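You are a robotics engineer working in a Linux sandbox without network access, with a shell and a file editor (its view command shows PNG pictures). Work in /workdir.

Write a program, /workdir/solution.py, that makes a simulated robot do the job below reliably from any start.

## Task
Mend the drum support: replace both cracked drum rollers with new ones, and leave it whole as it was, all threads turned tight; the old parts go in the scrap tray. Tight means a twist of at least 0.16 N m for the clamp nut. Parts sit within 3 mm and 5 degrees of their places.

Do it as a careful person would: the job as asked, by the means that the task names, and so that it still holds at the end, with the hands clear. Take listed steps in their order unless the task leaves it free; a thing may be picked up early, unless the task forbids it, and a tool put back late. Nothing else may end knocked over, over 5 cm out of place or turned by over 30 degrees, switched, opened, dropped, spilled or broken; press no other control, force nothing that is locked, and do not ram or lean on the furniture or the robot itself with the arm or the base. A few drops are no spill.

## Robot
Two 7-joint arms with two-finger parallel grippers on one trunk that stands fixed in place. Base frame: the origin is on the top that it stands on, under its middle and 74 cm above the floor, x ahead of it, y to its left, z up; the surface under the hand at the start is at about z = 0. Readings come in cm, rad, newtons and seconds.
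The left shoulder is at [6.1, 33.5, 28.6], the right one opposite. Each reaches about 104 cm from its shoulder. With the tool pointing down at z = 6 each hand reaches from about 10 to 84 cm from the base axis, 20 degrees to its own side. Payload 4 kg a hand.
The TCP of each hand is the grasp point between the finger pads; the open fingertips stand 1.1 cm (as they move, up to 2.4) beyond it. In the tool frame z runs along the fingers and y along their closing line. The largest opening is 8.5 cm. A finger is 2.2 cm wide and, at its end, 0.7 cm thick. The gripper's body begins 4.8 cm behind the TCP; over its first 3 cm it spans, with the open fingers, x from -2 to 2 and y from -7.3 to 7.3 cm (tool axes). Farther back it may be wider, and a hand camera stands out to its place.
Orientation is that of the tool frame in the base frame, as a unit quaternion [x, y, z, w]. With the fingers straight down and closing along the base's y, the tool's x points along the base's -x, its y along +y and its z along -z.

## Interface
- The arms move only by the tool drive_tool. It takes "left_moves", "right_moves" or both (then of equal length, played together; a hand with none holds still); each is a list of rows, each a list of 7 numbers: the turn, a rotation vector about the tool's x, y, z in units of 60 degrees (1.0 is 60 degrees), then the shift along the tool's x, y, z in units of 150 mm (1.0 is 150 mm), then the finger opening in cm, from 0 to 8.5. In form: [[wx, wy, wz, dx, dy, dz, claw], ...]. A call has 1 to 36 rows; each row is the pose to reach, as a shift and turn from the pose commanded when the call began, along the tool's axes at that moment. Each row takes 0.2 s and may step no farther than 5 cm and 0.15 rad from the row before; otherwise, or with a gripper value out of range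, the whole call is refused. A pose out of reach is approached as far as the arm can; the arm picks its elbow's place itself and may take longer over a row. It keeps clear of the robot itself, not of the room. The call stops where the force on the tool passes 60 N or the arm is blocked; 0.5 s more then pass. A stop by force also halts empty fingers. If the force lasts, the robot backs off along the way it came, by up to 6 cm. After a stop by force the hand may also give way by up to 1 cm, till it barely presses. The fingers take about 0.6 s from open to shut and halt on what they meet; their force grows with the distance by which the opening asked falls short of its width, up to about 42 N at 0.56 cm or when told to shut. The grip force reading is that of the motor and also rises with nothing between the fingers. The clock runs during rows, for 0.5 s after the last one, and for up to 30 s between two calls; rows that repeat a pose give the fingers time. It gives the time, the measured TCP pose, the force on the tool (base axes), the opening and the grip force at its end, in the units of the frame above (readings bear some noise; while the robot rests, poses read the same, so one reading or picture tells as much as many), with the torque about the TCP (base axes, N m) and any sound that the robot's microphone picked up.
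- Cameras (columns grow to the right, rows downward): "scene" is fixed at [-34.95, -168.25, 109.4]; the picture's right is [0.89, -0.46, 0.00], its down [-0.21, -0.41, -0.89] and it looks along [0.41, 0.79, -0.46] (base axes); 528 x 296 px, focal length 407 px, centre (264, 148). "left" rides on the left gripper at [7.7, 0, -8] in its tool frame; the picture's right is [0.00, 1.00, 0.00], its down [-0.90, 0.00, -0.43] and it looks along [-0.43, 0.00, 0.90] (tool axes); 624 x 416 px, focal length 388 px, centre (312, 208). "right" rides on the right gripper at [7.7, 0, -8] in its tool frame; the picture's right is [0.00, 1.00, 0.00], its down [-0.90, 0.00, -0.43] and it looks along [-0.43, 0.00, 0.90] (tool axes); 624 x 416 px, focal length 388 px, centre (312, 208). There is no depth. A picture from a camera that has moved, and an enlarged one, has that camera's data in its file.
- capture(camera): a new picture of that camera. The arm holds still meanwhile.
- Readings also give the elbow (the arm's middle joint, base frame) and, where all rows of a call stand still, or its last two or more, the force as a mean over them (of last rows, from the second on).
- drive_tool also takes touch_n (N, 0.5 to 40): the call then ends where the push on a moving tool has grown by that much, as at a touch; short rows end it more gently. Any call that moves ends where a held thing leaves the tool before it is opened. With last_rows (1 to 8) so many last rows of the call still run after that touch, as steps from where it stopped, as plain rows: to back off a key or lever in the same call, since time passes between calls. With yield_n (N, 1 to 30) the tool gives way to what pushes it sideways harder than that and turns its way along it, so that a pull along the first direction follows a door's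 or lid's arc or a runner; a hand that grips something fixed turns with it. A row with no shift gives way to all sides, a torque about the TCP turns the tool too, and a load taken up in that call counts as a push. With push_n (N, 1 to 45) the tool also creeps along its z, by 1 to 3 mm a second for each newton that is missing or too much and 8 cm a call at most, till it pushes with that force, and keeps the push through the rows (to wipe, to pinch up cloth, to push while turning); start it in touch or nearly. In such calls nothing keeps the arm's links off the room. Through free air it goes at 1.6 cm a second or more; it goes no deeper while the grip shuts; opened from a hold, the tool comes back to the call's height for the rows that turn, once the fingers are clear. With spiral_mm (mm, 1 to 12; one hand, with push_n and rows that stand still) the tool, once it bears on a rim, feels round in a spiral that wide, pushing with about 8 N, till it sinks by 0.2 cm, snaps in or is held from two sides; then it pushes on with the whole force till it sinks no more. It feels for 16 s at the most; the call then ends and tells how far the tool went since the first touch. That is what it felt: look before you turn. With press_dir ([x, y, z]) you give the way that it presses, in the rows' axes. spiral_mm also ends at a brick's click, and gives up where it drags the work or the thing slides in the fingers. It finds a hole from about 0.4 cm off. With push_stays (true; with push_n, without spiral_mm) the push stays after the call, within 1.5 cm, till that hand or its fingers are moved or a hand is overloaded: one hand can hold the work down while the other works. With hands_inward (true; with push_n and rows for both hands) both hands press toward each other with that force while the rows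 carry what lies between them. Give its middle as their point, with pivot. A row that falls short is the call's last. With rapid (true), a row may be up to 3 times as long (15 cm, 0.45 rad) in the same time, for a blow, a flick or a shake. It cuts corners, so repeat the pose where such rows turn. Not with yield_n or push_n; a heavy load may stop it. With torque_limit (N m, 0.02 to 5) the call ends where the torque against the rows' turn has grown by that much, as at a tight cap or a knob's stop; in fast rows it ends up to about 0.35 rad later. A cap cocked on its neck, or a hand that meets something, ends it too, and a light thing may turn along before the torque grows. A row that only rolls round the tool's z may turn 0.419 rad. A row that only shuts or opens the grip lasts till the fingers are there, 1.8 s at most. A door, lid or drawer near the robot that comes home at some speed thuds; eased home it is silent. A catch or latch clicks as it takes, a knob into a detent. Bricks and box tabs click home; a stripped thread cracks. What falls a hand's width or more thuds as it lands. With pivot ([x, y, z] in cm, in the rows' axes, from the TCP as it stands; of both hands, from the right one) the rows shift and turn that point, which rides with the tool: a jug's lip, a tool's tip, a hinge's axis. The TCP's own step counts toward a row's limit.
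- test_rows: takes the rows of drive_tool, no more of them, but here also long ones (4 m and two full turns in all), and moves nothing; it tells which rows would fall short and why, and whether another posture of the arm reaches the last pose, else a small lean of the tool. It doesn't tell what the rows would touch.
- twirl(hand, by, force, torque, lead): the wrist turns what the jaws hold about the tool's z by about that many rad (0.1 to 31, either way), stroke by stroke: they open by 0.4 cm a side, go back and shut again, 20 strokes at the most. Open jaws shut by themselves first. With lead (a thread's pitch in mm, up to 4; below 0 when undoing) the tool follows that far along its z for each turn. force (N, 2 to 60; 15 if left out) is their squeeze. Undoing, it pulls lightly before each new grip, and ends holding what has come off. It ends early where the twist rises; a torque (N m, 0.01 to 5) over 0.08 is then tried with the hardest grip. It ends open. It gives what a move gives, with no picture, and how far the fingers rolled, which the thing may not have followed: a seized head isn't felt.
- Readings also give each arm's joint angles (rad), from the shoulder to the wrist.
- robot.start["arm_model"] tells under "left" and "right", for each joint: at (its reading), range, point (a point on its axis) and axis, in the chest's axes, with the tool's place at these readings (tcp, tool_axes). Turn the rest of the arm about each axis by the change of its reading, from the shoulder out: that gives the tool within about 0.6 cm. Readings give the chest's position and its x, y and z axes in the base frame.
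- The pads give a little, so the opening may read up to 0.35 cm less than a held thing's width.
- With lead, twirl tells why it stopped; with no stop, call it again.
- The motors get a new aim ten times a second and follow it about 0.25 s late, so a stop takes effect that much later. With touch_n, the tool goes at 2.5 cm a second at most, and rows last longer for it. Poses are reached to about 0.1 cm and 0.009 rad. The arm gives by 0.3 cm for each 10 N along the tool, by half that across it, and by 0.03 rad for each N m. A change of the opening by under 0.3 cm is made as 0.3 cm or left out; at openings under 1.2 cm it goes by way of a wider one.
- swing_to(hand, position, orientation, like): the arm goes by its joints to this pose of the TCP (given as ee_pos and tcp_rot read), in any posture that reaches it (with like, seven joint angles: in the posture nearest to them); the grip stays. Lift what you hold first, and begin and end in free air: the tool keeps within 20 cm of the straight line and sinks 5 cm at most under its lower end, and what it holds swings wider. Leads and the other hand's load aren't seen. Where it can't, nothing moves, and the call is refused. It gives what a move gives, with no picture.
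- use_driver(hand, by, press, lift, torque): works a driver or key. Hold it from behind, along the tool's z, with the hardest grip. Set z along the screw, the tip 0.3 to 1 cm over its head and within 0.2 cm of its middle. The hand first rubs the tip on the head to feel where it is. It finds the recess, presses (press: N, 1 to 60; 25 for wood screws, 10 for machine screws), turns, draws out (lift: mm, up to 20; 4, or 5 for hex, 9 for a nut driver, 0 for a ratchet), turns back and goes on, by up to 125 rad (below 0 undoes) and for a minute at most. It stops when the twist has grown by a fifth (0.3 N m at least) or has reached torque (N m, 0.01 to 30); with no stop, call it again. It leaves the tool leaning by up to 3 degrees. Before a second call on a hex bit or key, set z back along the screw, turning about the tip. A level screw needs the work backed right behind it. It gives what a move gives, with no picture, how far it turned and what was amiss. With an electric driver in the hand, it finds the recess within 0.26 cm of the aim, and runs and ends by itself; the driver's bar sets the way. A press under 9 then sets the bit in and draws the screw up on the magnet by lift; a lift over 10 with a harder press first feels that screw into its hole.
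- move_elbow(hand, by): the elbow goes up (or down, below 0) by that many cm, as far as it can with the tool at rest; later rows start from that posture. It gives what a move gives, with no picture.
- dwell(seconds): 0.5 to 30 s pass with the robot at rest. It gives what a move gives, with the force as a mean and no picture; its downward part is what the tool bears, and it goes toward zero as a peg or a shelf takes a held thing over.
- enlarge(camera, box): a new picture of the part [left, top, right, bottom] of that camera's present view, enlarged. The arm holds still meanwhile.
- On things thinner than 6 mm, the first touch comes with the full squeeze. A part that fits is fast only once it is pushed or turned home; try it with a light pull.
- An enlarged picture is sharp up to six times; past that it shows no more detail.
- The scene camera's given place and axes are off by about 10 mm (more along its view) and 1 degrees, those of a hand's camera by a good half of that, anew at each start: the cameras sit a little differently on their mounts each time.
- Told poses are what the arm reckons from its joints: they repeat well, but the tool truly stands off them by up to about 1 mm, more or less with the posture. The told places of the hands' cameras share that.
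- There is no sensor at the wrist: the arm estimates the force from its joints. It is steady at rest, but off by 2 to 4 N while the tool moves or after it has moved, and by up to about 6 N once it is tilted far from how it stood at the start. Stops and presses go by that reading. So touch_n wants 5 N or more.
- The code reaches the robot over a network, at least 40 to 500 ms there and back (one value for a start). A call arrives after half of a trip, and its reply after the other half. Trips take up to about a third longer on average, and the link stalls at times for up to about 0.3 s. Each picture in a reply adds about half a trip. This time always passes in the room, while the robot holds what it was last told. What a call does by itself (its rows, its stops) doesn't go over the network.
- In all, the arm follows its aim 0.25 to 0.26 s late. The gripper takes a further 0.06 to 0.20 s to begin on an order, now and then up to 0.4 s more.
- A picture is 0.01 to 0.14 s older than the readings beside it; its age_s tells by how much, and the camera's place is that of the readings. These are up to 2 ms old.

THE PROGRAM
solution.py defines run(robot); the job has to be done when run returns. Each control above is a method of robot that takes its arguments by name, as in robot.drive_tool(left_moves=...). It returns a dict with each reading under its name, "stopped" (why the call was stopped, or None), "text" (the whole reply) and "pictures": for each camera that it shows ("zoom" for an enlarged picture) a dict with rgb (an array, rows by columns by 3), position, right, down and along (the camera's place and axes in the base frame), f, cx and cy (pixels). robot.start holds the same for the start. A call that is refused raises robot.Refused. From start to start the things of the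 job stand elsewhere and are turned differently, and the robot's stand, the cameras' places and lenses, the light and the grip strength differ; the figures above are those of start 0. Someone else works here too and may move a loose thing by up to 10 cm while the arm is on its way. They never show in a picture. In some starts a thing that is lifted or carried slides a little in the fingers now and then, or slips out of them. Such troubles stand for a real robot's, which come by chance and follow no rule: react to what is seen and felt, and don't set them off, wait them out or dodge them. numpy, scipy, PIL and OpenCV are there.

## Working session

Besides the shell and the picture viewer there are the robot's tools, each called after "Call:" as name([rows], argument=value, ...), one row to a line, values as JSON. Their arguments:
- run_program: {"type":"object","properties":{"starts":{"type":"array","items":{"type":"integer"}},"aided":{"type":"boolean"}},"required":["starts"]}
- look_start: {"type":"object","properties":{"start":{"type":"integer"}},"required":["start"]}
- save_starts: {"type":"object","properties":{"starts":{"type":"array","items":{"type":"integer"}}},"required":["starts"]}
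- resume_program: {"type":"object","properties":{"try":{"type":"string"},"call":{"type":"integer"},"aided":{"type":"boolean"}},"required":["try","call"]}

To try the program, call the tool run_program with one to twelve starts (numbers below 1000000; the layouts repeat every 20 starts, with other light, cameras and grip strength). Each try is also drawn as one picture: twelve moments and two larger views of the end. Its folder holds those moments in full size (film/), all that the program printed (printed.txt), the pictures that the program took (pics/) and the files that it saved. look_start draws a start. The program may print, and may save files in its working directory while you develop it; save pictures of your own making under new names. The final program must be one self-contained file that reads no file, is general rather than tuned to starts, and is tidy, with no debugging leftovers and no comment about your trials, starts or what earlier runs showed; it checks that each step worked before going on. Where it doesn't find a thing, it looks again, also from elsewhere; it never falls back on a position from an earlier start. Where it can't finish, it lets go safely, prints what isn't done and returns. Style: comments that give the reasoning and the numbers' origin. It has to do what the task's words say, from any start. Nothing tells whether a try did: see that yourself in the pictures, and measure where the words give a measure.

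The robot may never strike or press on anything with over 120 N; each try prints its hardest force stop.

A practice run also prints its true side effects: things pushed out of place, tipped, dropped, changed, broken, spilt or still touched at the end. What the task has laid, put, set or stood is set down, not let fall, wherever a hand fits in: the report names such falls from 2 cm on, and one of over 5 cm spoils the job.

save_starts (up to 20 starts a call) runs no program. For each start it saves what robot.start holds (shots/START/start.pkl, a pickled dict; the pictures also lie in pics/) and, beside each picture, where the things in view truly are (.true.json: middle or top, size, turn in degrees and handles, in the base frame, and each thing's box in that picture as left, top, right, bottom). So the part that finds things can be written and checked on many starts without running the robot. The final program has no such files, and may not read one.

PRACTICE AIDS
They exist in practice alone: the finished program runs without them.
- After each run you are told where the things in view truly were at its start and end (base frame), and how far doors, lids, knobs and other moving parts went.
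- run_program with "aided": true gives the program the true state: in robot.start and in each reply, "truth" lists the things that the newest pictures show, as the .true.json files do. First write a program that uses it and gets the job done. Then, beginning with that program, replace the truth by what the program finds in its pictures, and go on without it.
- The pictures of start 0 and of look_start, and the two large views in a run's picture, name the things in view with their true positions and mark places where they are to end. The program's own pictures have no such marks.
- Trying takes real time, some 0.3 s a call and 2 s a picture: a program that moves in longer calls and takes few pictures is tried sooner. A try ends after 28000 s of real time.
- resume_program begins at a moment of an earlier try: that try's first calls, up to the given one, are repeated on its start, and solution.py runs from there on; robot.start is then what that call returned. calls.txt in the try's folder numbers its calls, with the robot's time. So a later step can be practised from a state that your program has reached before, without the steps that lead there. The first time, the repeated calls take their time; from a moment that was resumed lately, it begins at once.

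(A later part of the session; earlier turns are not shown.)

```bash
cd /workdir; mkdir -p v; cat > mont.py <<'E'
import pickle,numpy as np,cv2
from PIL import Image
for g in range(4):
    rows=[]
    for s in range(g*5,g*5+5):
        st=pickle.load(open(f'shots/{s}/start.pkl','rb'))
        p=st['pictures']
        a=cv2.resize(p['scene']['rgb'],(571,320),interpolation=cv2.INTER_CUBIC)
        r=np.hstack([a,cv2.resize(p['right']['rgb'],(480,320),interpolation=cv2.INTER_AREA),cv2.resize(p['left']['rgb'],(480,320),interpolation=cv2.INTER_AREA)]).copy()
        cv2.putText(r,str(s),(5,25),0,0.9,(255,255,0),2)
        rows.append(r)
    Image.fromarray(np.vstack(rows)).save(f'v/m{g}.png')
E
python3 mont.py
```

```text
(no output)
```

View /workdir/v/m0.png

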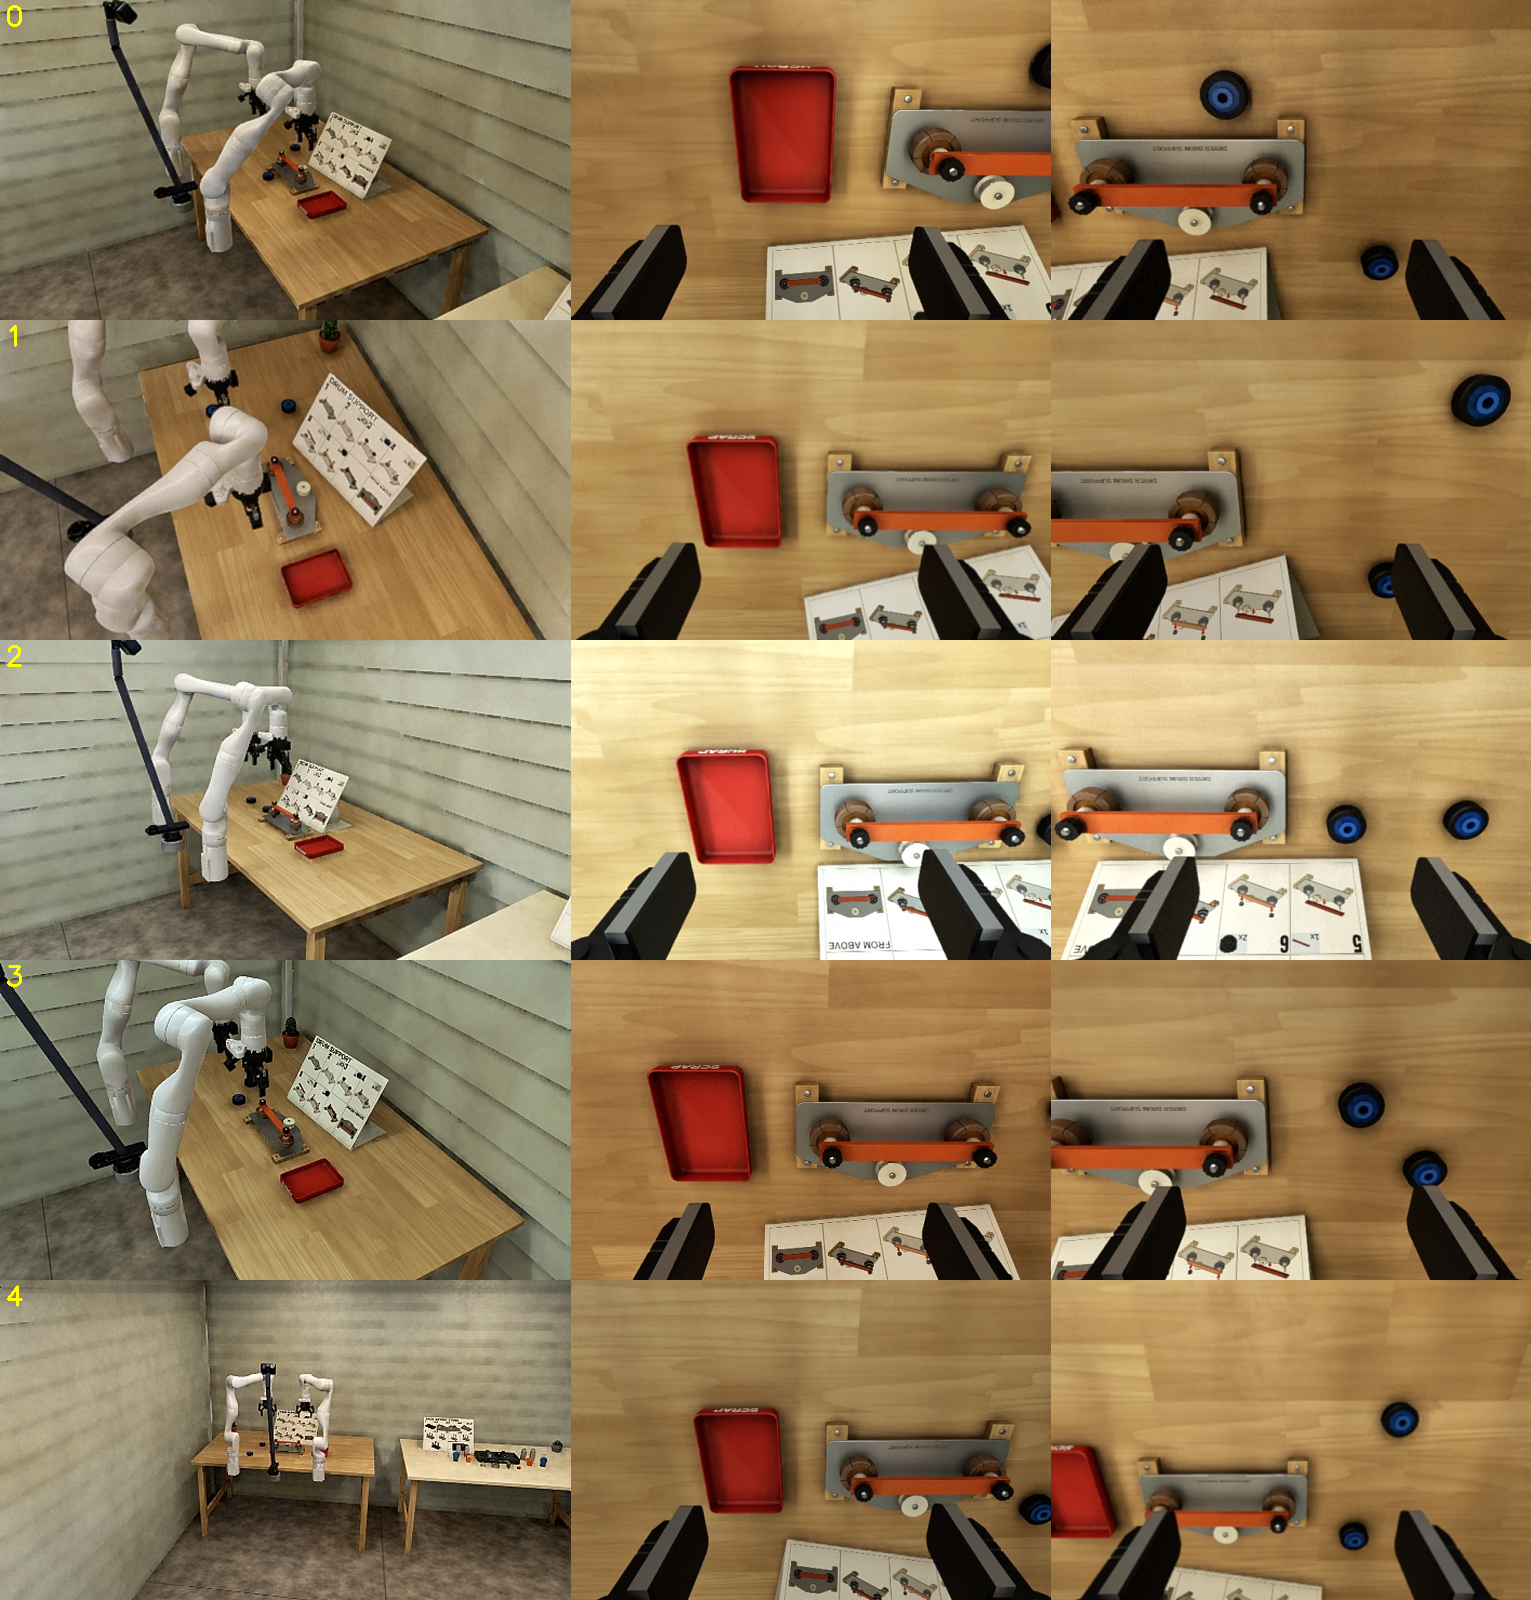

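View /workdir/v/m1.png

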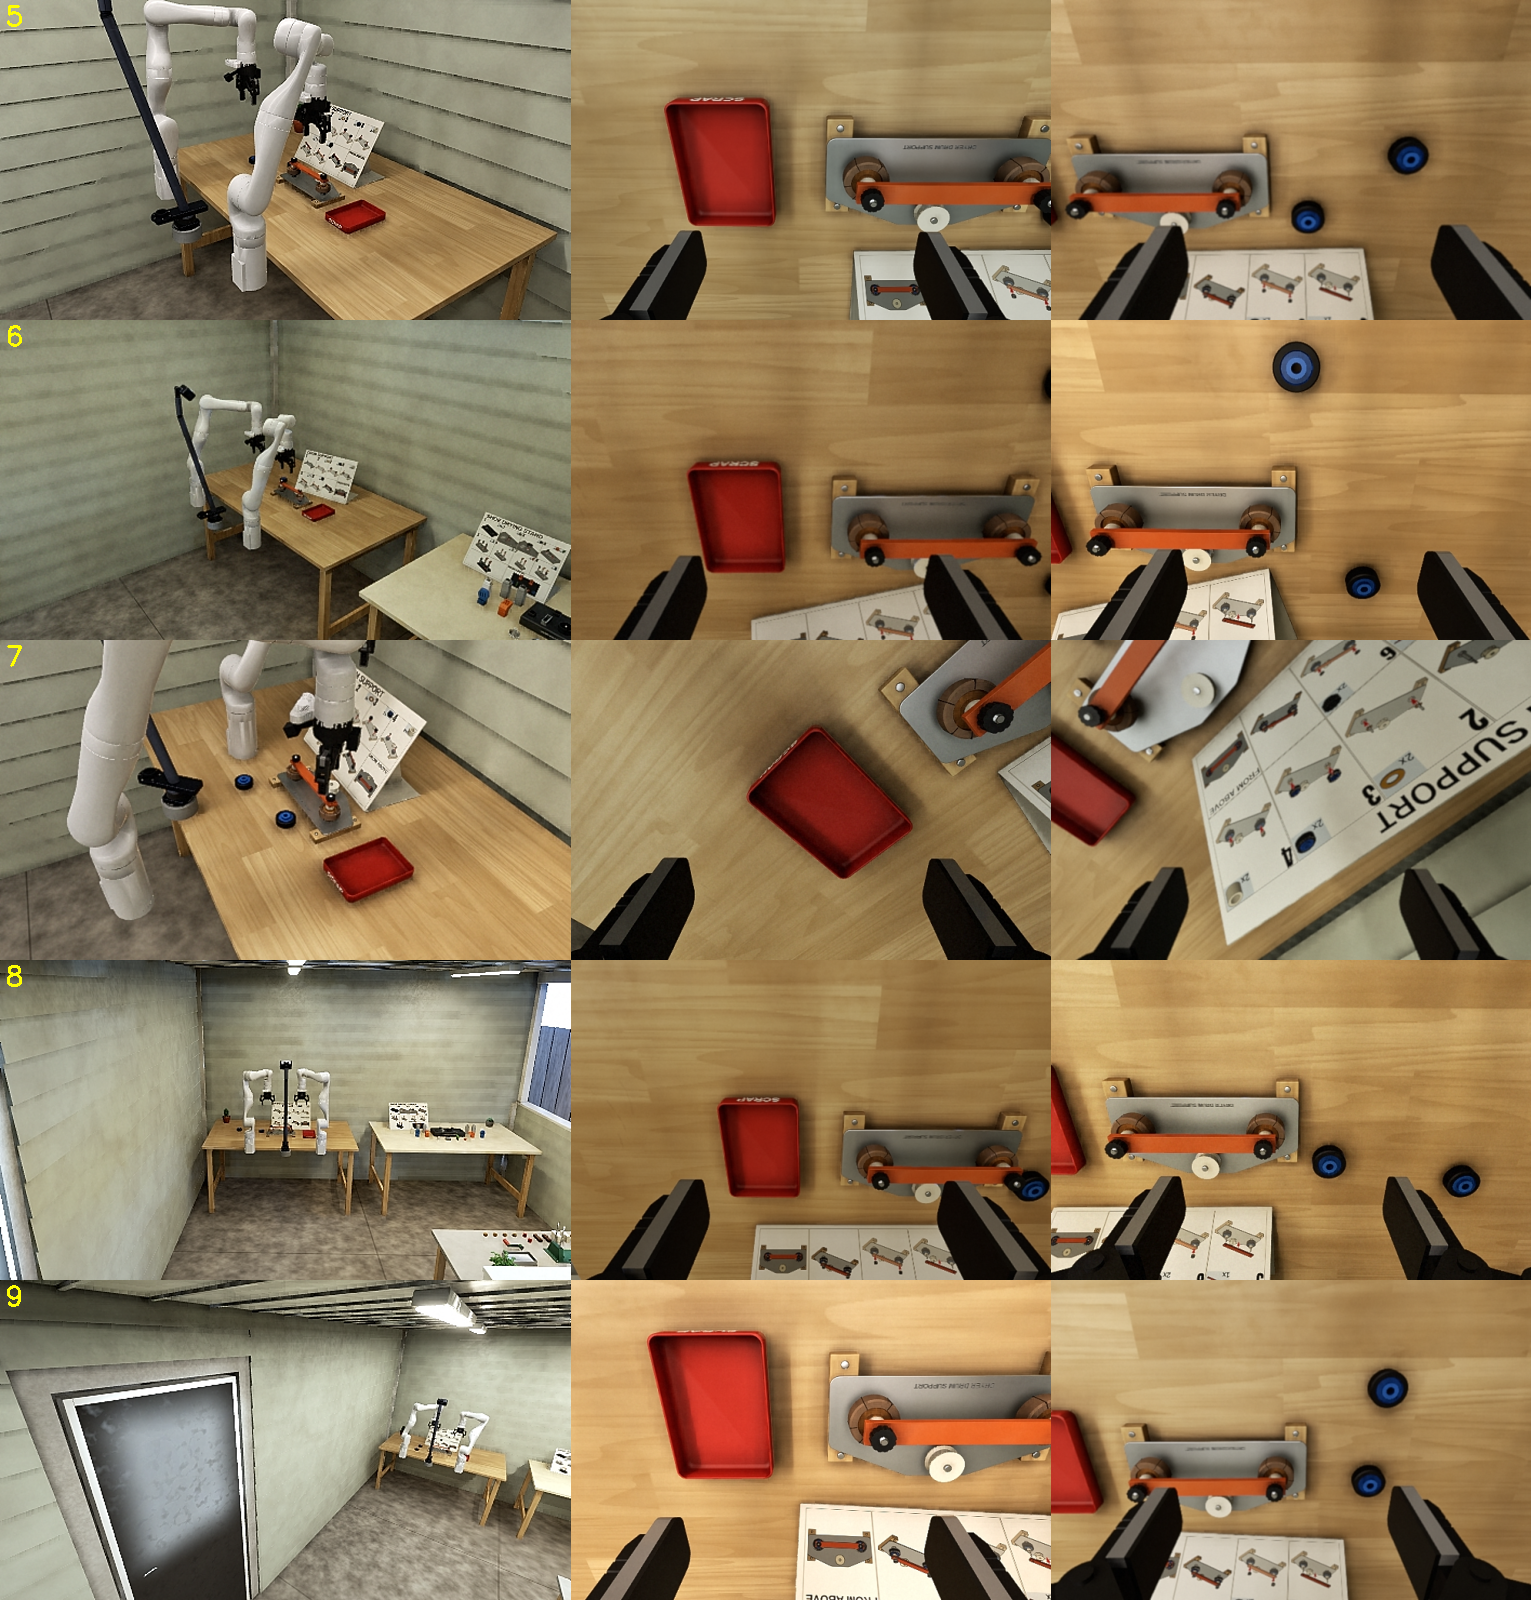

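View /workdir/v/m2.png

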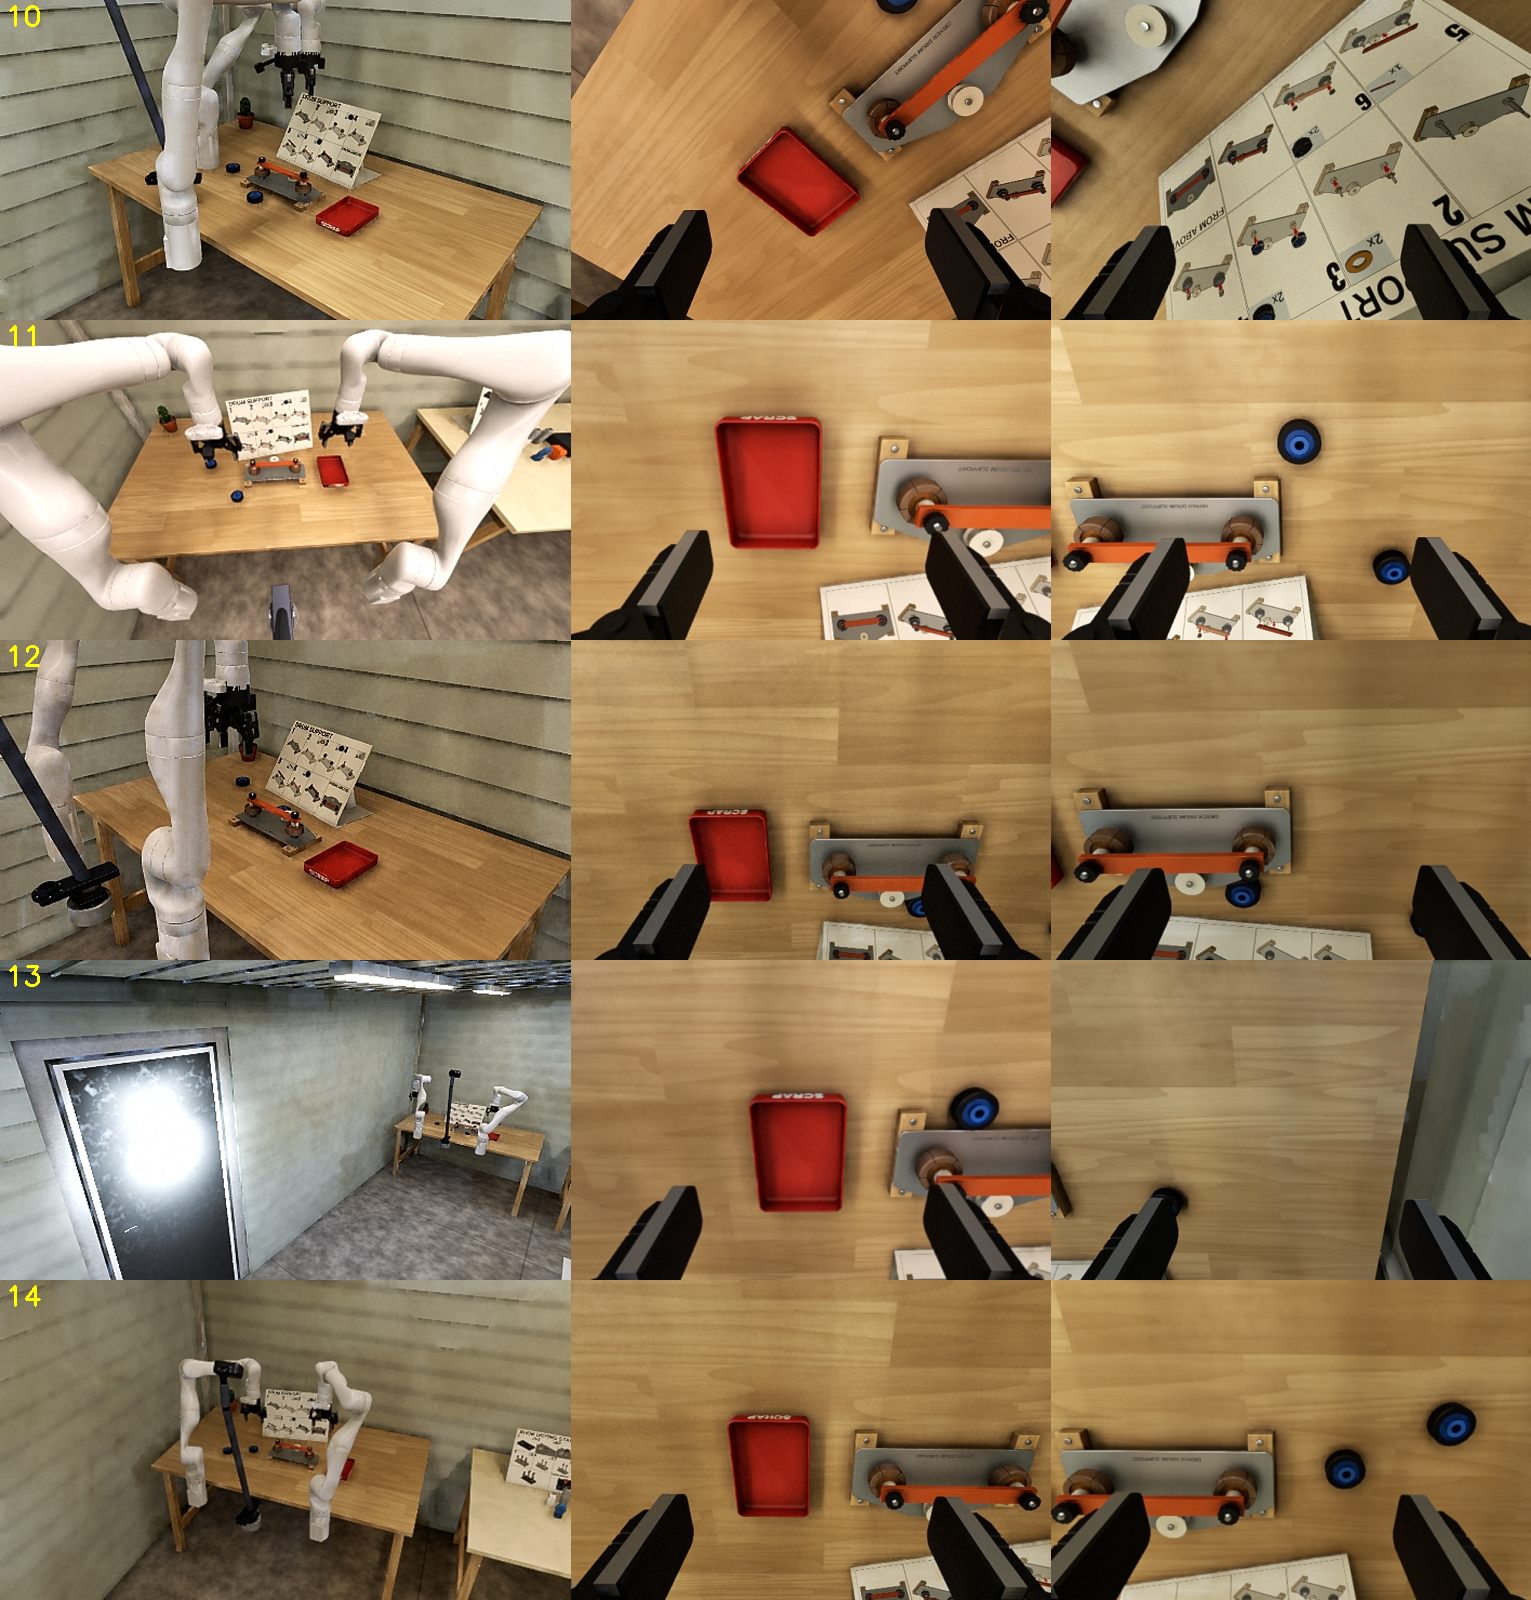

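View /workdir/v/m3.png

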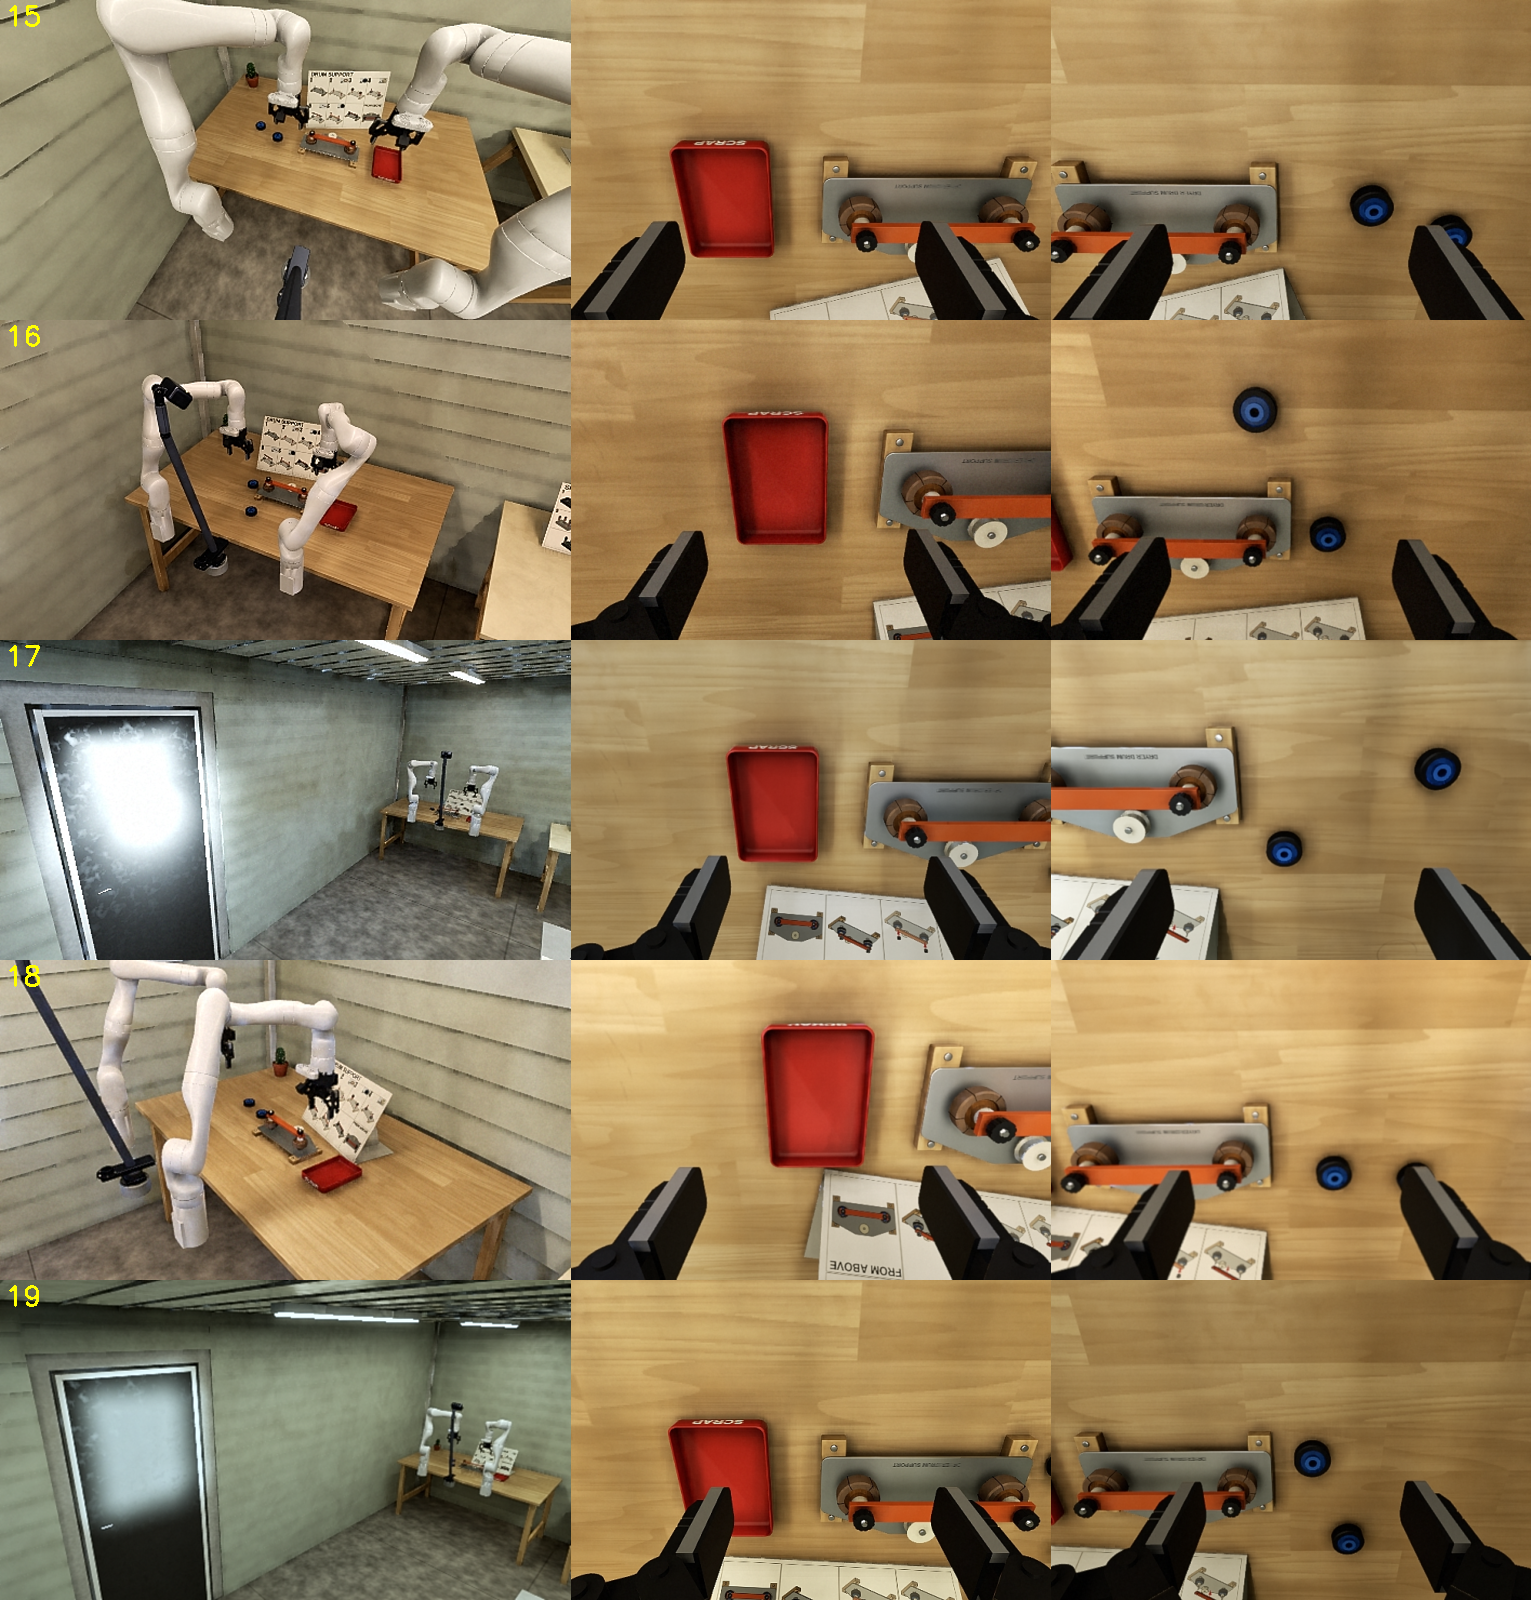

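```bash
cd /workdir; cat > lib0.py <<'E'
import numpy as np
from scipy.spatial.transform import Rotation as Rot
def down(yaw=0.0,pitch=0.0):
    return (Rot.from_euler('z',yaw,degrees=True)*Rot.from_euler('y',pitch,degrees=True)*Rot.from_quat([0,1,0,0])).as_matrix()
class Arm:
    def __init__(s,robot,h):
        s.r=robot;s.h=h;s.last=robot.start;s.claw=robot.start[h+'_width']
    @property
    def p(s): return np.array(s.last[s.h+'_ee_pos'])
    @property
    def R(s): return Rot.from_quat(s.last[s.h+'_tcp_rot']).as_matrix()
    def show(s,tag=''):
        l=s.last;h=s.h
        print(tag,'t',l['clock'],'p',l[h+'_ee_pos'],'q',l[h+'_tcp_rot'],'F',l[h+'_force'],'M',l[h+'_moment'],'w',l[h+'_width'],'g',l[h+'_grip_force'],'J',l[h+'_joint angles'],'stop',l['stopped'])
    def go(s,p=None,R=None,claw=None,step=4.0,hold=0,**kw):
        p=s.p if p is None else np.array(p,float); R=s.R if R is None else R
        if claw is not None: s.claw=claw
        d=s.R.T@(p-s.p); w=Rot.from_matrix(s.R.T@R).as_rotvec()
        n=int(max(1,np.ceil(np.linalg.norm(d)/step),np.ceil(np.linalg.norm(w)/0.14)))
        rows=[[*(w*k/n/(np.pi/3)),*(d*k/n/15),s.claw] for k in list(range(1,n+1))+[n]*hold]
        s.last=s.r.drive_tool(**{s.h+'_moves':[[float(x) for x in r] for r in rows]},**kw)
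        s.show('go')
        return s.last
E
cat lib0.py > solution.py; cat >> solution.py <<'E'
def run(robot):
    L=Arm(robot,'left');R=Arm(robot,'right')
    r=R.go([45,-35,32]); print(r['text']); print(r.keys(), r['pictures'].keys())
    L.go([55,-8,32],down(0,-30))
    robot.capture(camera='left')
    robot.enlarge(camera='left',box=[0,50,320,330])
    robot.enlarge(camera='left',box=[280,50,600,330])
    L.go([50,10,25],down(0,0))
    L.go([55,10,15],down(0,0))
    robot.capture(camera='left')
    robot.enlarge(camera='left',box=[212,130,412,330])
    L.go([45,10,15],down(0,-20))
    L.go([46,10,8],down(0,-40))
    robot.capture(camera='left')
    robot.enlarge(camera='left',box=[212,130,412,330])
    L.go([45,5,16],down(0,0))
    L.go([44.9,5.1,7],down(0,0))
    robot.capture(camera='left')
    robot.enlarge(camera='left',box=[212,130,412,330])
    L.go([45,5,20],down(0,0))
E
```

```text
(no output)
```

Call:
run_program(starts=[0], aided=true)

```text
start 0: the program ran to its end; ended at 21 s after 18 calls; force stops 0; side effects: none; picture: runs/002_start0/film.png
truly, at the start (base frame, cm): tie bar middle [55.0, 0.0, 8.6], turned -90.0 degrees; drum roller middle [44.9, 5.1, 1.5], turned -126.0 degrees; axle spacer middle [55.0, 10.0, 7.5], turned -90.0 degrees; drum roller middle [72.4, 27.6, 1.5], turned 19.0 degrees; axle spacer middle [55.0, -10.0, 7.5], turned -90.0 degrees; clamp nut middle [55.0, 10.0, 9.9], turned -90.0 degrees; clamp nut middle [55.0, -10.0, 9.9], turned -90.0 degrees; cracked drum roller middle [55.0, 10.0, 5.3], turned -90.0 degrees; cracked drum roller middle [55.0, -10.0, 5.3], turned -90.0 degrees; scrap top [55.0, -29.0, 0.4], turned -90.0 degrees; scrap tray middle [55.0, -29.0, 1.5], turned -90.0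 degrees; leaflet middle [82.0, -10.6, 13.3], turned -83.0 degrees
truly, at the end (base frame, cm): tie bar middle [55.0, 0.0, 8.6], turned -90.0 degrees; drum roller middle [44.9, 5.1, 1.5], turned -126.0 degrees; drum roller middle [72.4, 27.6, 1.5], turned 19.0 degrees; axle spacer middle [55.0, -10.0, 7.5], turned -90.0 degrees; clamp nut middle [55.0, -10.0, 9.9], turned -90.0 degrees; cracked drum roller middle [55.0, 10.0, 5.3], turned -90.0 degrees; cracked drum roller middle [55.0, -10.0, 5.3], turned -90.0 degrees; scrap top [55.0, -29.0, 0.4], turned -90.0 degrees; scrap tray middle [55.0, -29.0, 1.5], turned -90.0 degrees; leaflet middle [82.0, -10.6, 13.3], turned -83.0 degrees
_force: [0.2, -0.3, 0.0]
left_moment: [0.03, 0.03, 0.03]
left_width: 8.5
left_grip_force: 0.0
left_joint angles: [0.152, 0.328, -0.457, 1.482, 0.147, 1.367, 2.527]
left_elbow: [19.31, 31.57, 68.49]
right_ee_pos: [44.99, -35.06, 31.99]
right_tcp_rot: [0.001, 1.0, 0.002, 0.001]
right_force: [0.5, 1.4, 1.6]
right_moment: [-0.13, 0.09, 0.05]
right_width: 8.5
right_grip_force: 0.0
right_joint angles: [-0.941, 0.557, -1.442, 1.567, 0.552, 1.503, 2.621]
right_elbow: [17.9, -51.21, 64.61]
right joints allow a turn about the tool's z of: [6.283, -0.873]
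chest position: [-0.02, 0.0, 28.58]
chest axes: [[1.0, 0.0, 0.0], [0.0, 1.0, 0.0], [0.0, 0.0, 1.0]]
dict_keys(['stopped', 'text', 'clock', 'left_ee_pos', 'left_tcp_rot', 'left_force', 'left_moment', 'left_width', 'left_grip_force', 'left_joint angles', 'left_elbow', 'right_ee_pos', 'right_tcp_rot', 'right_force', 'right_moment', 'right_width', 'right_grip_force', 'right_joint angles', 'right_elbow', "right joints allow a turn about the tool's z of", 'chest position', 'chest axes', 'truth', 'pictures']) dict_keys([])
go t 3.9 p [55.09, -7.93, 31.98] q [-0.001, 0.966, 0.0, 0.259] F [-0.9, 0.6, -1.1] M [0.02, -0.1, 0.05] w 8.5 g 0.0 J [0.698, 0.578, -0.34, 1.19, 0.668, 1.155, 1.981] stop None
go t 6.9 p [50.03, 9.91, 25.04] q [0.002, 1.0, 0.0, 0.001] F [-0.5, -0.4, 0.1] M [0.11, -0.02, 0.09] w 8.5 g 0.1 J [0.18, 0.543, -0.503, 1.384, 0.264, 1.281, 2.449] stop None
go t 8.9 p [54.96, 10.08, 15.06] q [-0.003, 1.0, 0.001, -0.001] F [0.1, 0.0, -1.3] M [0.05, 0.13, 0.04] w 8.5 g 0.0 J [0.199, 0.731, -0.429, 1.379, 0.316, 1.103, 2.463] stop None
go t 10.7 p [44.99, 10.01, 14.99] q [0.001, 0.985, 0.0, 0.173] F [-0.5, -0.4, -1.0] M [0.15, -0.06, 0.02] w 8.5 g 0.0 J [0.571, 0.389, -0.136, 2.03, 0.565, 0.522, 1.986] stop None
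go t 13.5 p [46.03, 10.04, 7.89] q [-0.001, 0.94, -0.002, 0.341] F [-1.1, 0.5, -0.8] M [0.01, -0.13, -0.03] w 8.5 g 0.0 J [1.606, 0.955, 1.148, 2.354, 0.845, -0.41, 1.332] stop None
go t 17.5 p [44.92, 4.84, 16.03] q [0.002, 1.0, -0.001, 0.003] F [-0.1, 0.7, -1.2] M [-0.01, -0.03, 0.0] w 8.5 g 0.1 J [0.295, 0.609, -0.524, 1.606, 0.349, 1.014, 2.22] stop None
go t 18.8 p [44.87, 5.14, 7.04] q [0.002, 1.0, 0.002, -0.001] F [-1.1, 0.6, 0.0] M [-0.02, -0.13, 0.06] w 8.5 g 0.1 J [0.328, 0.745, -0.463, 1.7, 0.438, 0.803, 2.15] stop None
go t 20.6 p [44.93, 5.05, 20.02] q [-0.003, 1.0, 0.002, 0.0] F [-0.2, -0.4, -1.7] M [0.14, -0.02, 0.03] w 8.5 g 0.1 J [0.267, 0.569, -0.567, 1.538, 0.328, 1.133, 2.234] stop None
```

```bash
cd /workdir; ls -R runs/002_start0; cat runs/002_start0/calls.txt | cut -c1-200; head -c 600 runs/002_start0/printed.txt; cat runs/002_start0/pics/*zoom.json
cat > tile.py <<'E'
import sys,numpy as np,cv2
out=sys.argv[1];cols=int(sys.argv[2]);W=int(sys.argv[3]);fs=sys.argv[4:]
ims=[]
for f in fs:
    im=cv2.imread(f);h,w=im.shape[:2]
    im=cv2.resize(im,(W,int(h*W/w)),interpolation=cv2.INTER_AREA if W<w else cv2.INTER_CUBIC)
    cv2.putText(im,'/'.join(f.split('/')[-3::2])[-28:],(4,14),0,0.45,(0,255,255),1)
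    ims.append(im)
rows=[]
for i in range(0,len(ims),cols):
    r=ims[i:i+cols];H=max(x.shape[0] for x in r)
    r=[np.pad(x,((0,H-x.shape[0]),(0,0),(0,0))) for x in r]+[np.zeros((H,W,3),np.uint8)]*(cols-len(r))
    rows.append(np.hstack(r))
cv2.imwrite(out,np.vstack(rows))
E
python3 tile.py v/a.png 3 620 $(ls runs/002_start0/pics/*.png | grep -v 000_); file runs/002_start0/pics/*.png
```

```text
runs/002_start0:
calls.txt
film
film.png
pics
printed.txt
solution.py

runs/002_start0/film:
00_0s.png
01_0s.png
02_7s.png
03_7s.png
04_7s.png
05_13s.png
06_13s.png
07_19s.png
08_19s.png
09_19s.png
10_21s.png
11_21s.png

runs/002_start0/pics:
000_left.json
000_left.png
000_right.json
000_right.png
000_scene.json
000_scene.png
003_left.json
003_left.png
004_zoom.json
004_zoom.png
005_zoom.json
005_zoom.png
009_left.json
009_left.png
010_zoom.json
010_zoom.png
014_left.json
014_left.png
015_zoom.json
015_zoom.png
019_left.json
019_left.png
020_zoom.json
020_zoom.png
1 1.2 s drive_tool
2 3.9 s drive_tool
3 4.0 s capture
4 4.4 s enlarge
5 4.5 s enlarge
6 6.9 s drive_tool
7 8.9 s drive_tool
8 9.0 s capture
9 9.1 s enlarge
10 10.7 s drive_tool
11 13.5 s drive_tool
12 13.6 s capture
13 13.7 s enlarge
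14 17.5 s drive_tool
15 18.8 s drive_tool
16 18.9 s capture
17 19.0 s enlarge
18 20.6 s drive_tool
go t 1.2 p [44.99, -35.06, 31.99] q [0.001, 1.0, 0.002, 0.001] F [0.5, 1.4, 1.6] M [-0.13, 0.09, 0.05] w 8.5 g 0.0 J [-0.941, 0.557, -1.442, 1.567, 0.552, 1.503, 2.621] stop None
clock: 1.2
left_ee_pos: [43.98, 13.3, 31.24]
left_tcp_rot: [0.001, 1.0, 0.001, 0.0]
left_force: [0.2, -0.3, 0.0]
left_moment: [0.03, 0.03, 0.03]
left_width: 8.5
left_grip_force: 0.0
left_joint angles: [0.152, 0.328, -0.457, 1.482, 0.147, 1.367, 2.527]
left_elbow: [19.31, 31.57, 68.49]
right_ee_pos: [44.99, -35.06, 31.99]
right_tcp_rot: [0.001, 1.0, 0.002, 0.001]
right_force: [0.5, 1.4, 1.6]
right_moment: [-0.13, 0.09,{"position": [44.5, -7.86, 35.1], "right": [0.0002, 1.0, 0.0012], "down": [0.5661, -0.0012, 0.8244], "along": [0.8244, 0.0004, -0.5661], "f": 575.8, "cx": 463.5, "cy": 234.7, "age_s": 0.042}{"position": [44.49, -7.86, 35.11], "right": [0.0002, 1.0, 0.0012], "down": [0.566, -0.0012, 0.8244], "along": [0.8244, 0.0005, -0.5661], "f": 575.8, "cx": 160.5, "cy": 234.7, "age_s": 0.025}{"position": [47.39, 10.08, 23.09], "right": [-0.0036, 1.0, 0.0016], "down": [0.9031, 0.0025, 0.4293], "along": [0.4293, 0.003, -0.9031], "f": 806.1, "cx": 312.0, "cy": 162.2, "age_s": 0.028}{"position": [35.07, 10.11, 9.14], "right": [0.0003, 1.0, -0.0022], "down": [0.4153, 0.0019, 0.9096], "along": [0.9096, -0.0012, -0.4153], "f": 806.1, "cx": 312.0, "cy": 162.2, "age_s": 0.03}{"position": [37.24, 5.22, 15.04], "right": [0.0049, 1.0, 0.0046], "down": [0.9027, -0.0064, 0.43], "along": [0.43, 0.0021, -0.9027], "f": 806.1, "cx": 312.0, "cy": 162.2, "age_s": 0.046}bash: file: command not found
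```

View /workdir/v/a.png

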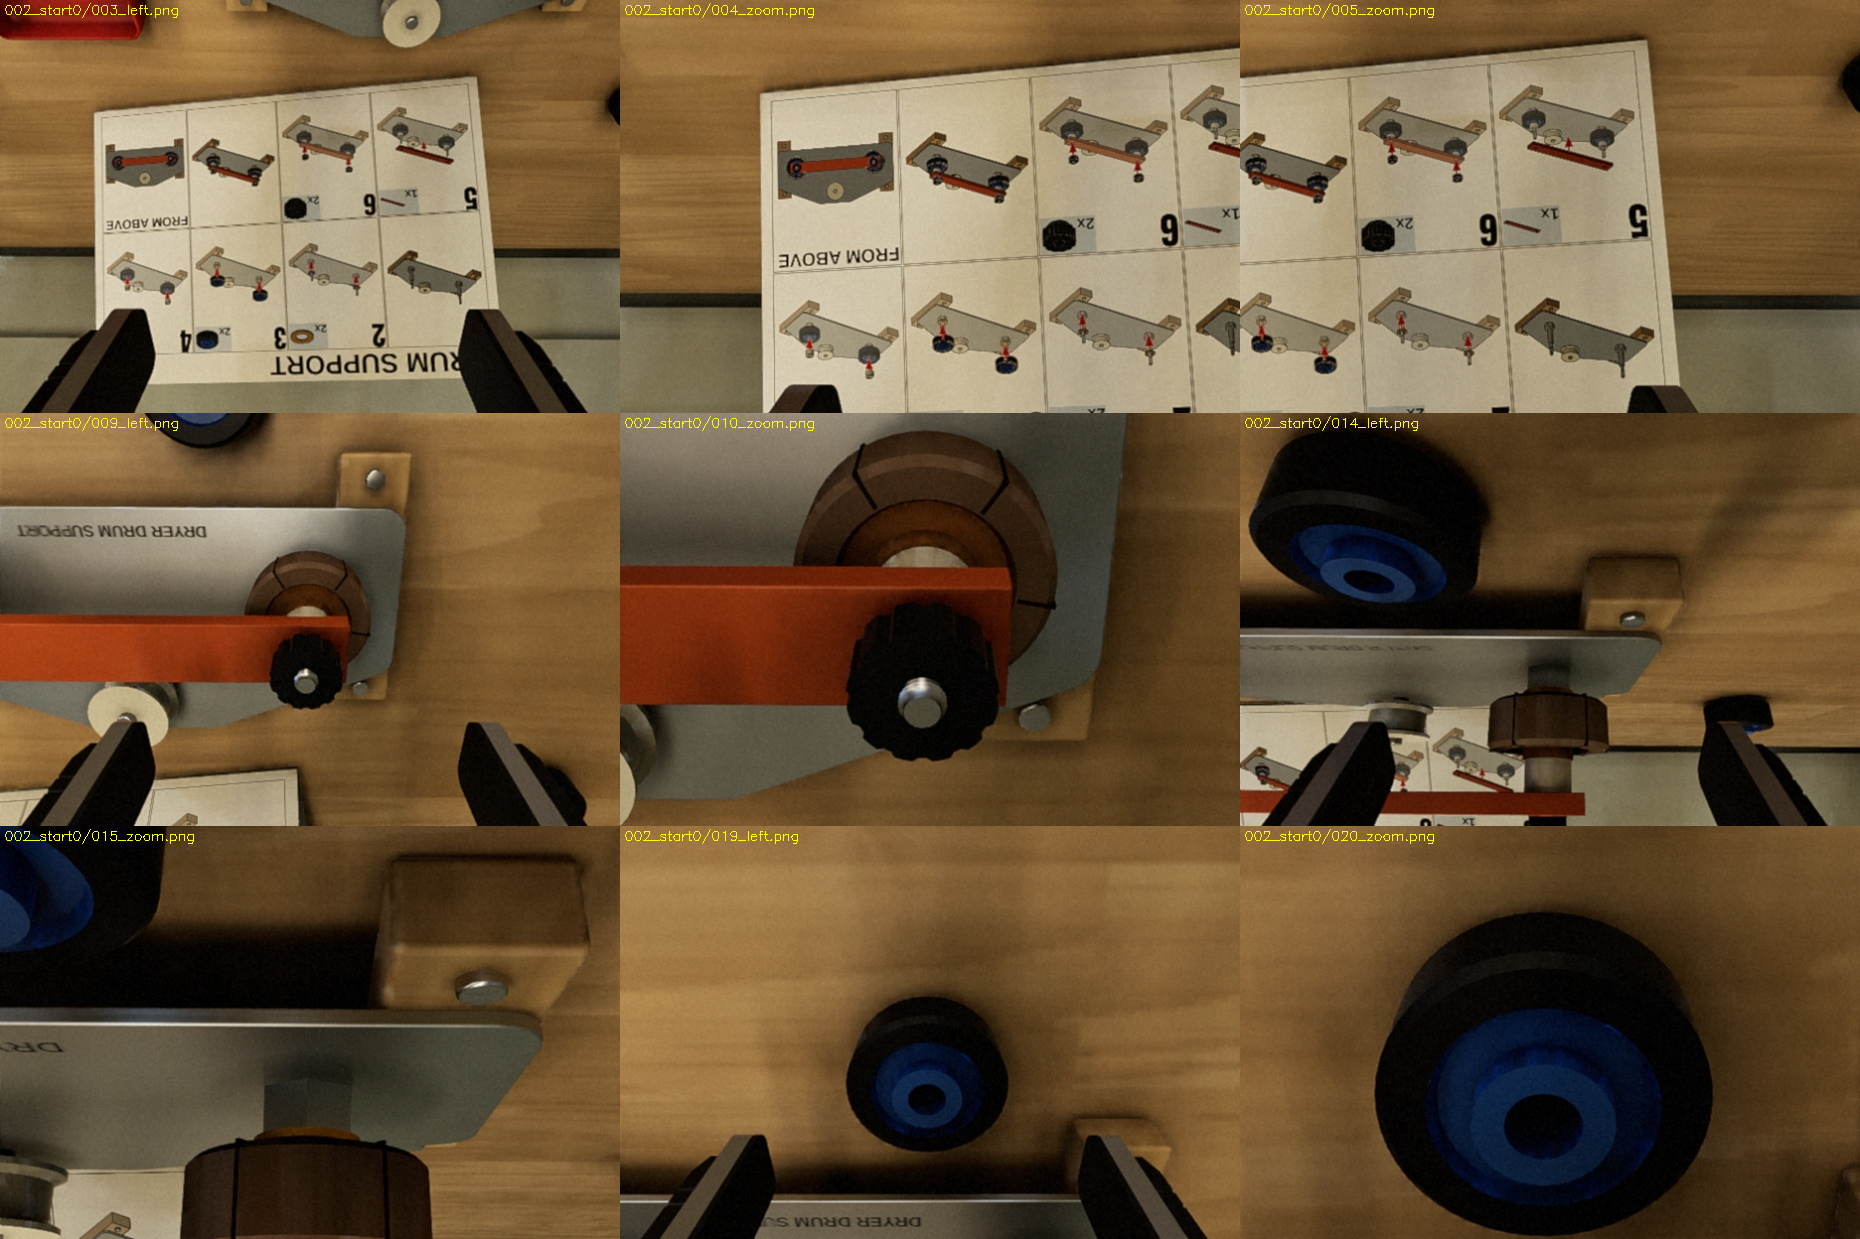

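```bash
cd /workdir; cat >> lib0.py <<'E'
    def tw(s,**kw):
        s.last=s.r.twirl(hand=s.h,**kw); s.show('twirl'); s.claw=s.last[s.h+'_width']
        print('   ',[l for l in s.last['text'].split('\n') if not l.startswith(('left_','right_','chest','clock'))], [k for k in s.last if not k.startswith(('left_','right_','chest','clock'))])
        return s.last
    def pic(s,box=None,names=()):
        r=s.r.capture(camera=s.h) if box is None else s.r.enlarge(camera=s.h,box=box)
        for t in r.get('truth',[]):
            if t['name'] in names: print('    truth',t)
        return r
E
cat lib0.py > solution.py; cat >> solution.py <<'E'
def run(robot):
    L=Arm(robot,'left');R=Arm(robot,'right')
    L.go([55,10,15],down(0,0),claw=4.5)
    L.go([55,10,11.8],down(0,0))
    L.go([55,10,11.8],down(0,0))
    L.pic(names=['clamp nut'])
    L.go(claw=0,hold=3)
    L.pic(names=['clamp nut'])
    L.tw(by=-6.28,force=40,lead=-1.25)
    L.pic(names=['clamp nut'])
    for k in range(5):
        r=L.tw(by=-18.85,force=30,lead=-1.25)
        L.pic(names=['clamp nut'])
        if 'come off' in r['text'] or 'came off' in r['text']: break
E
```

```text
(no output)
```

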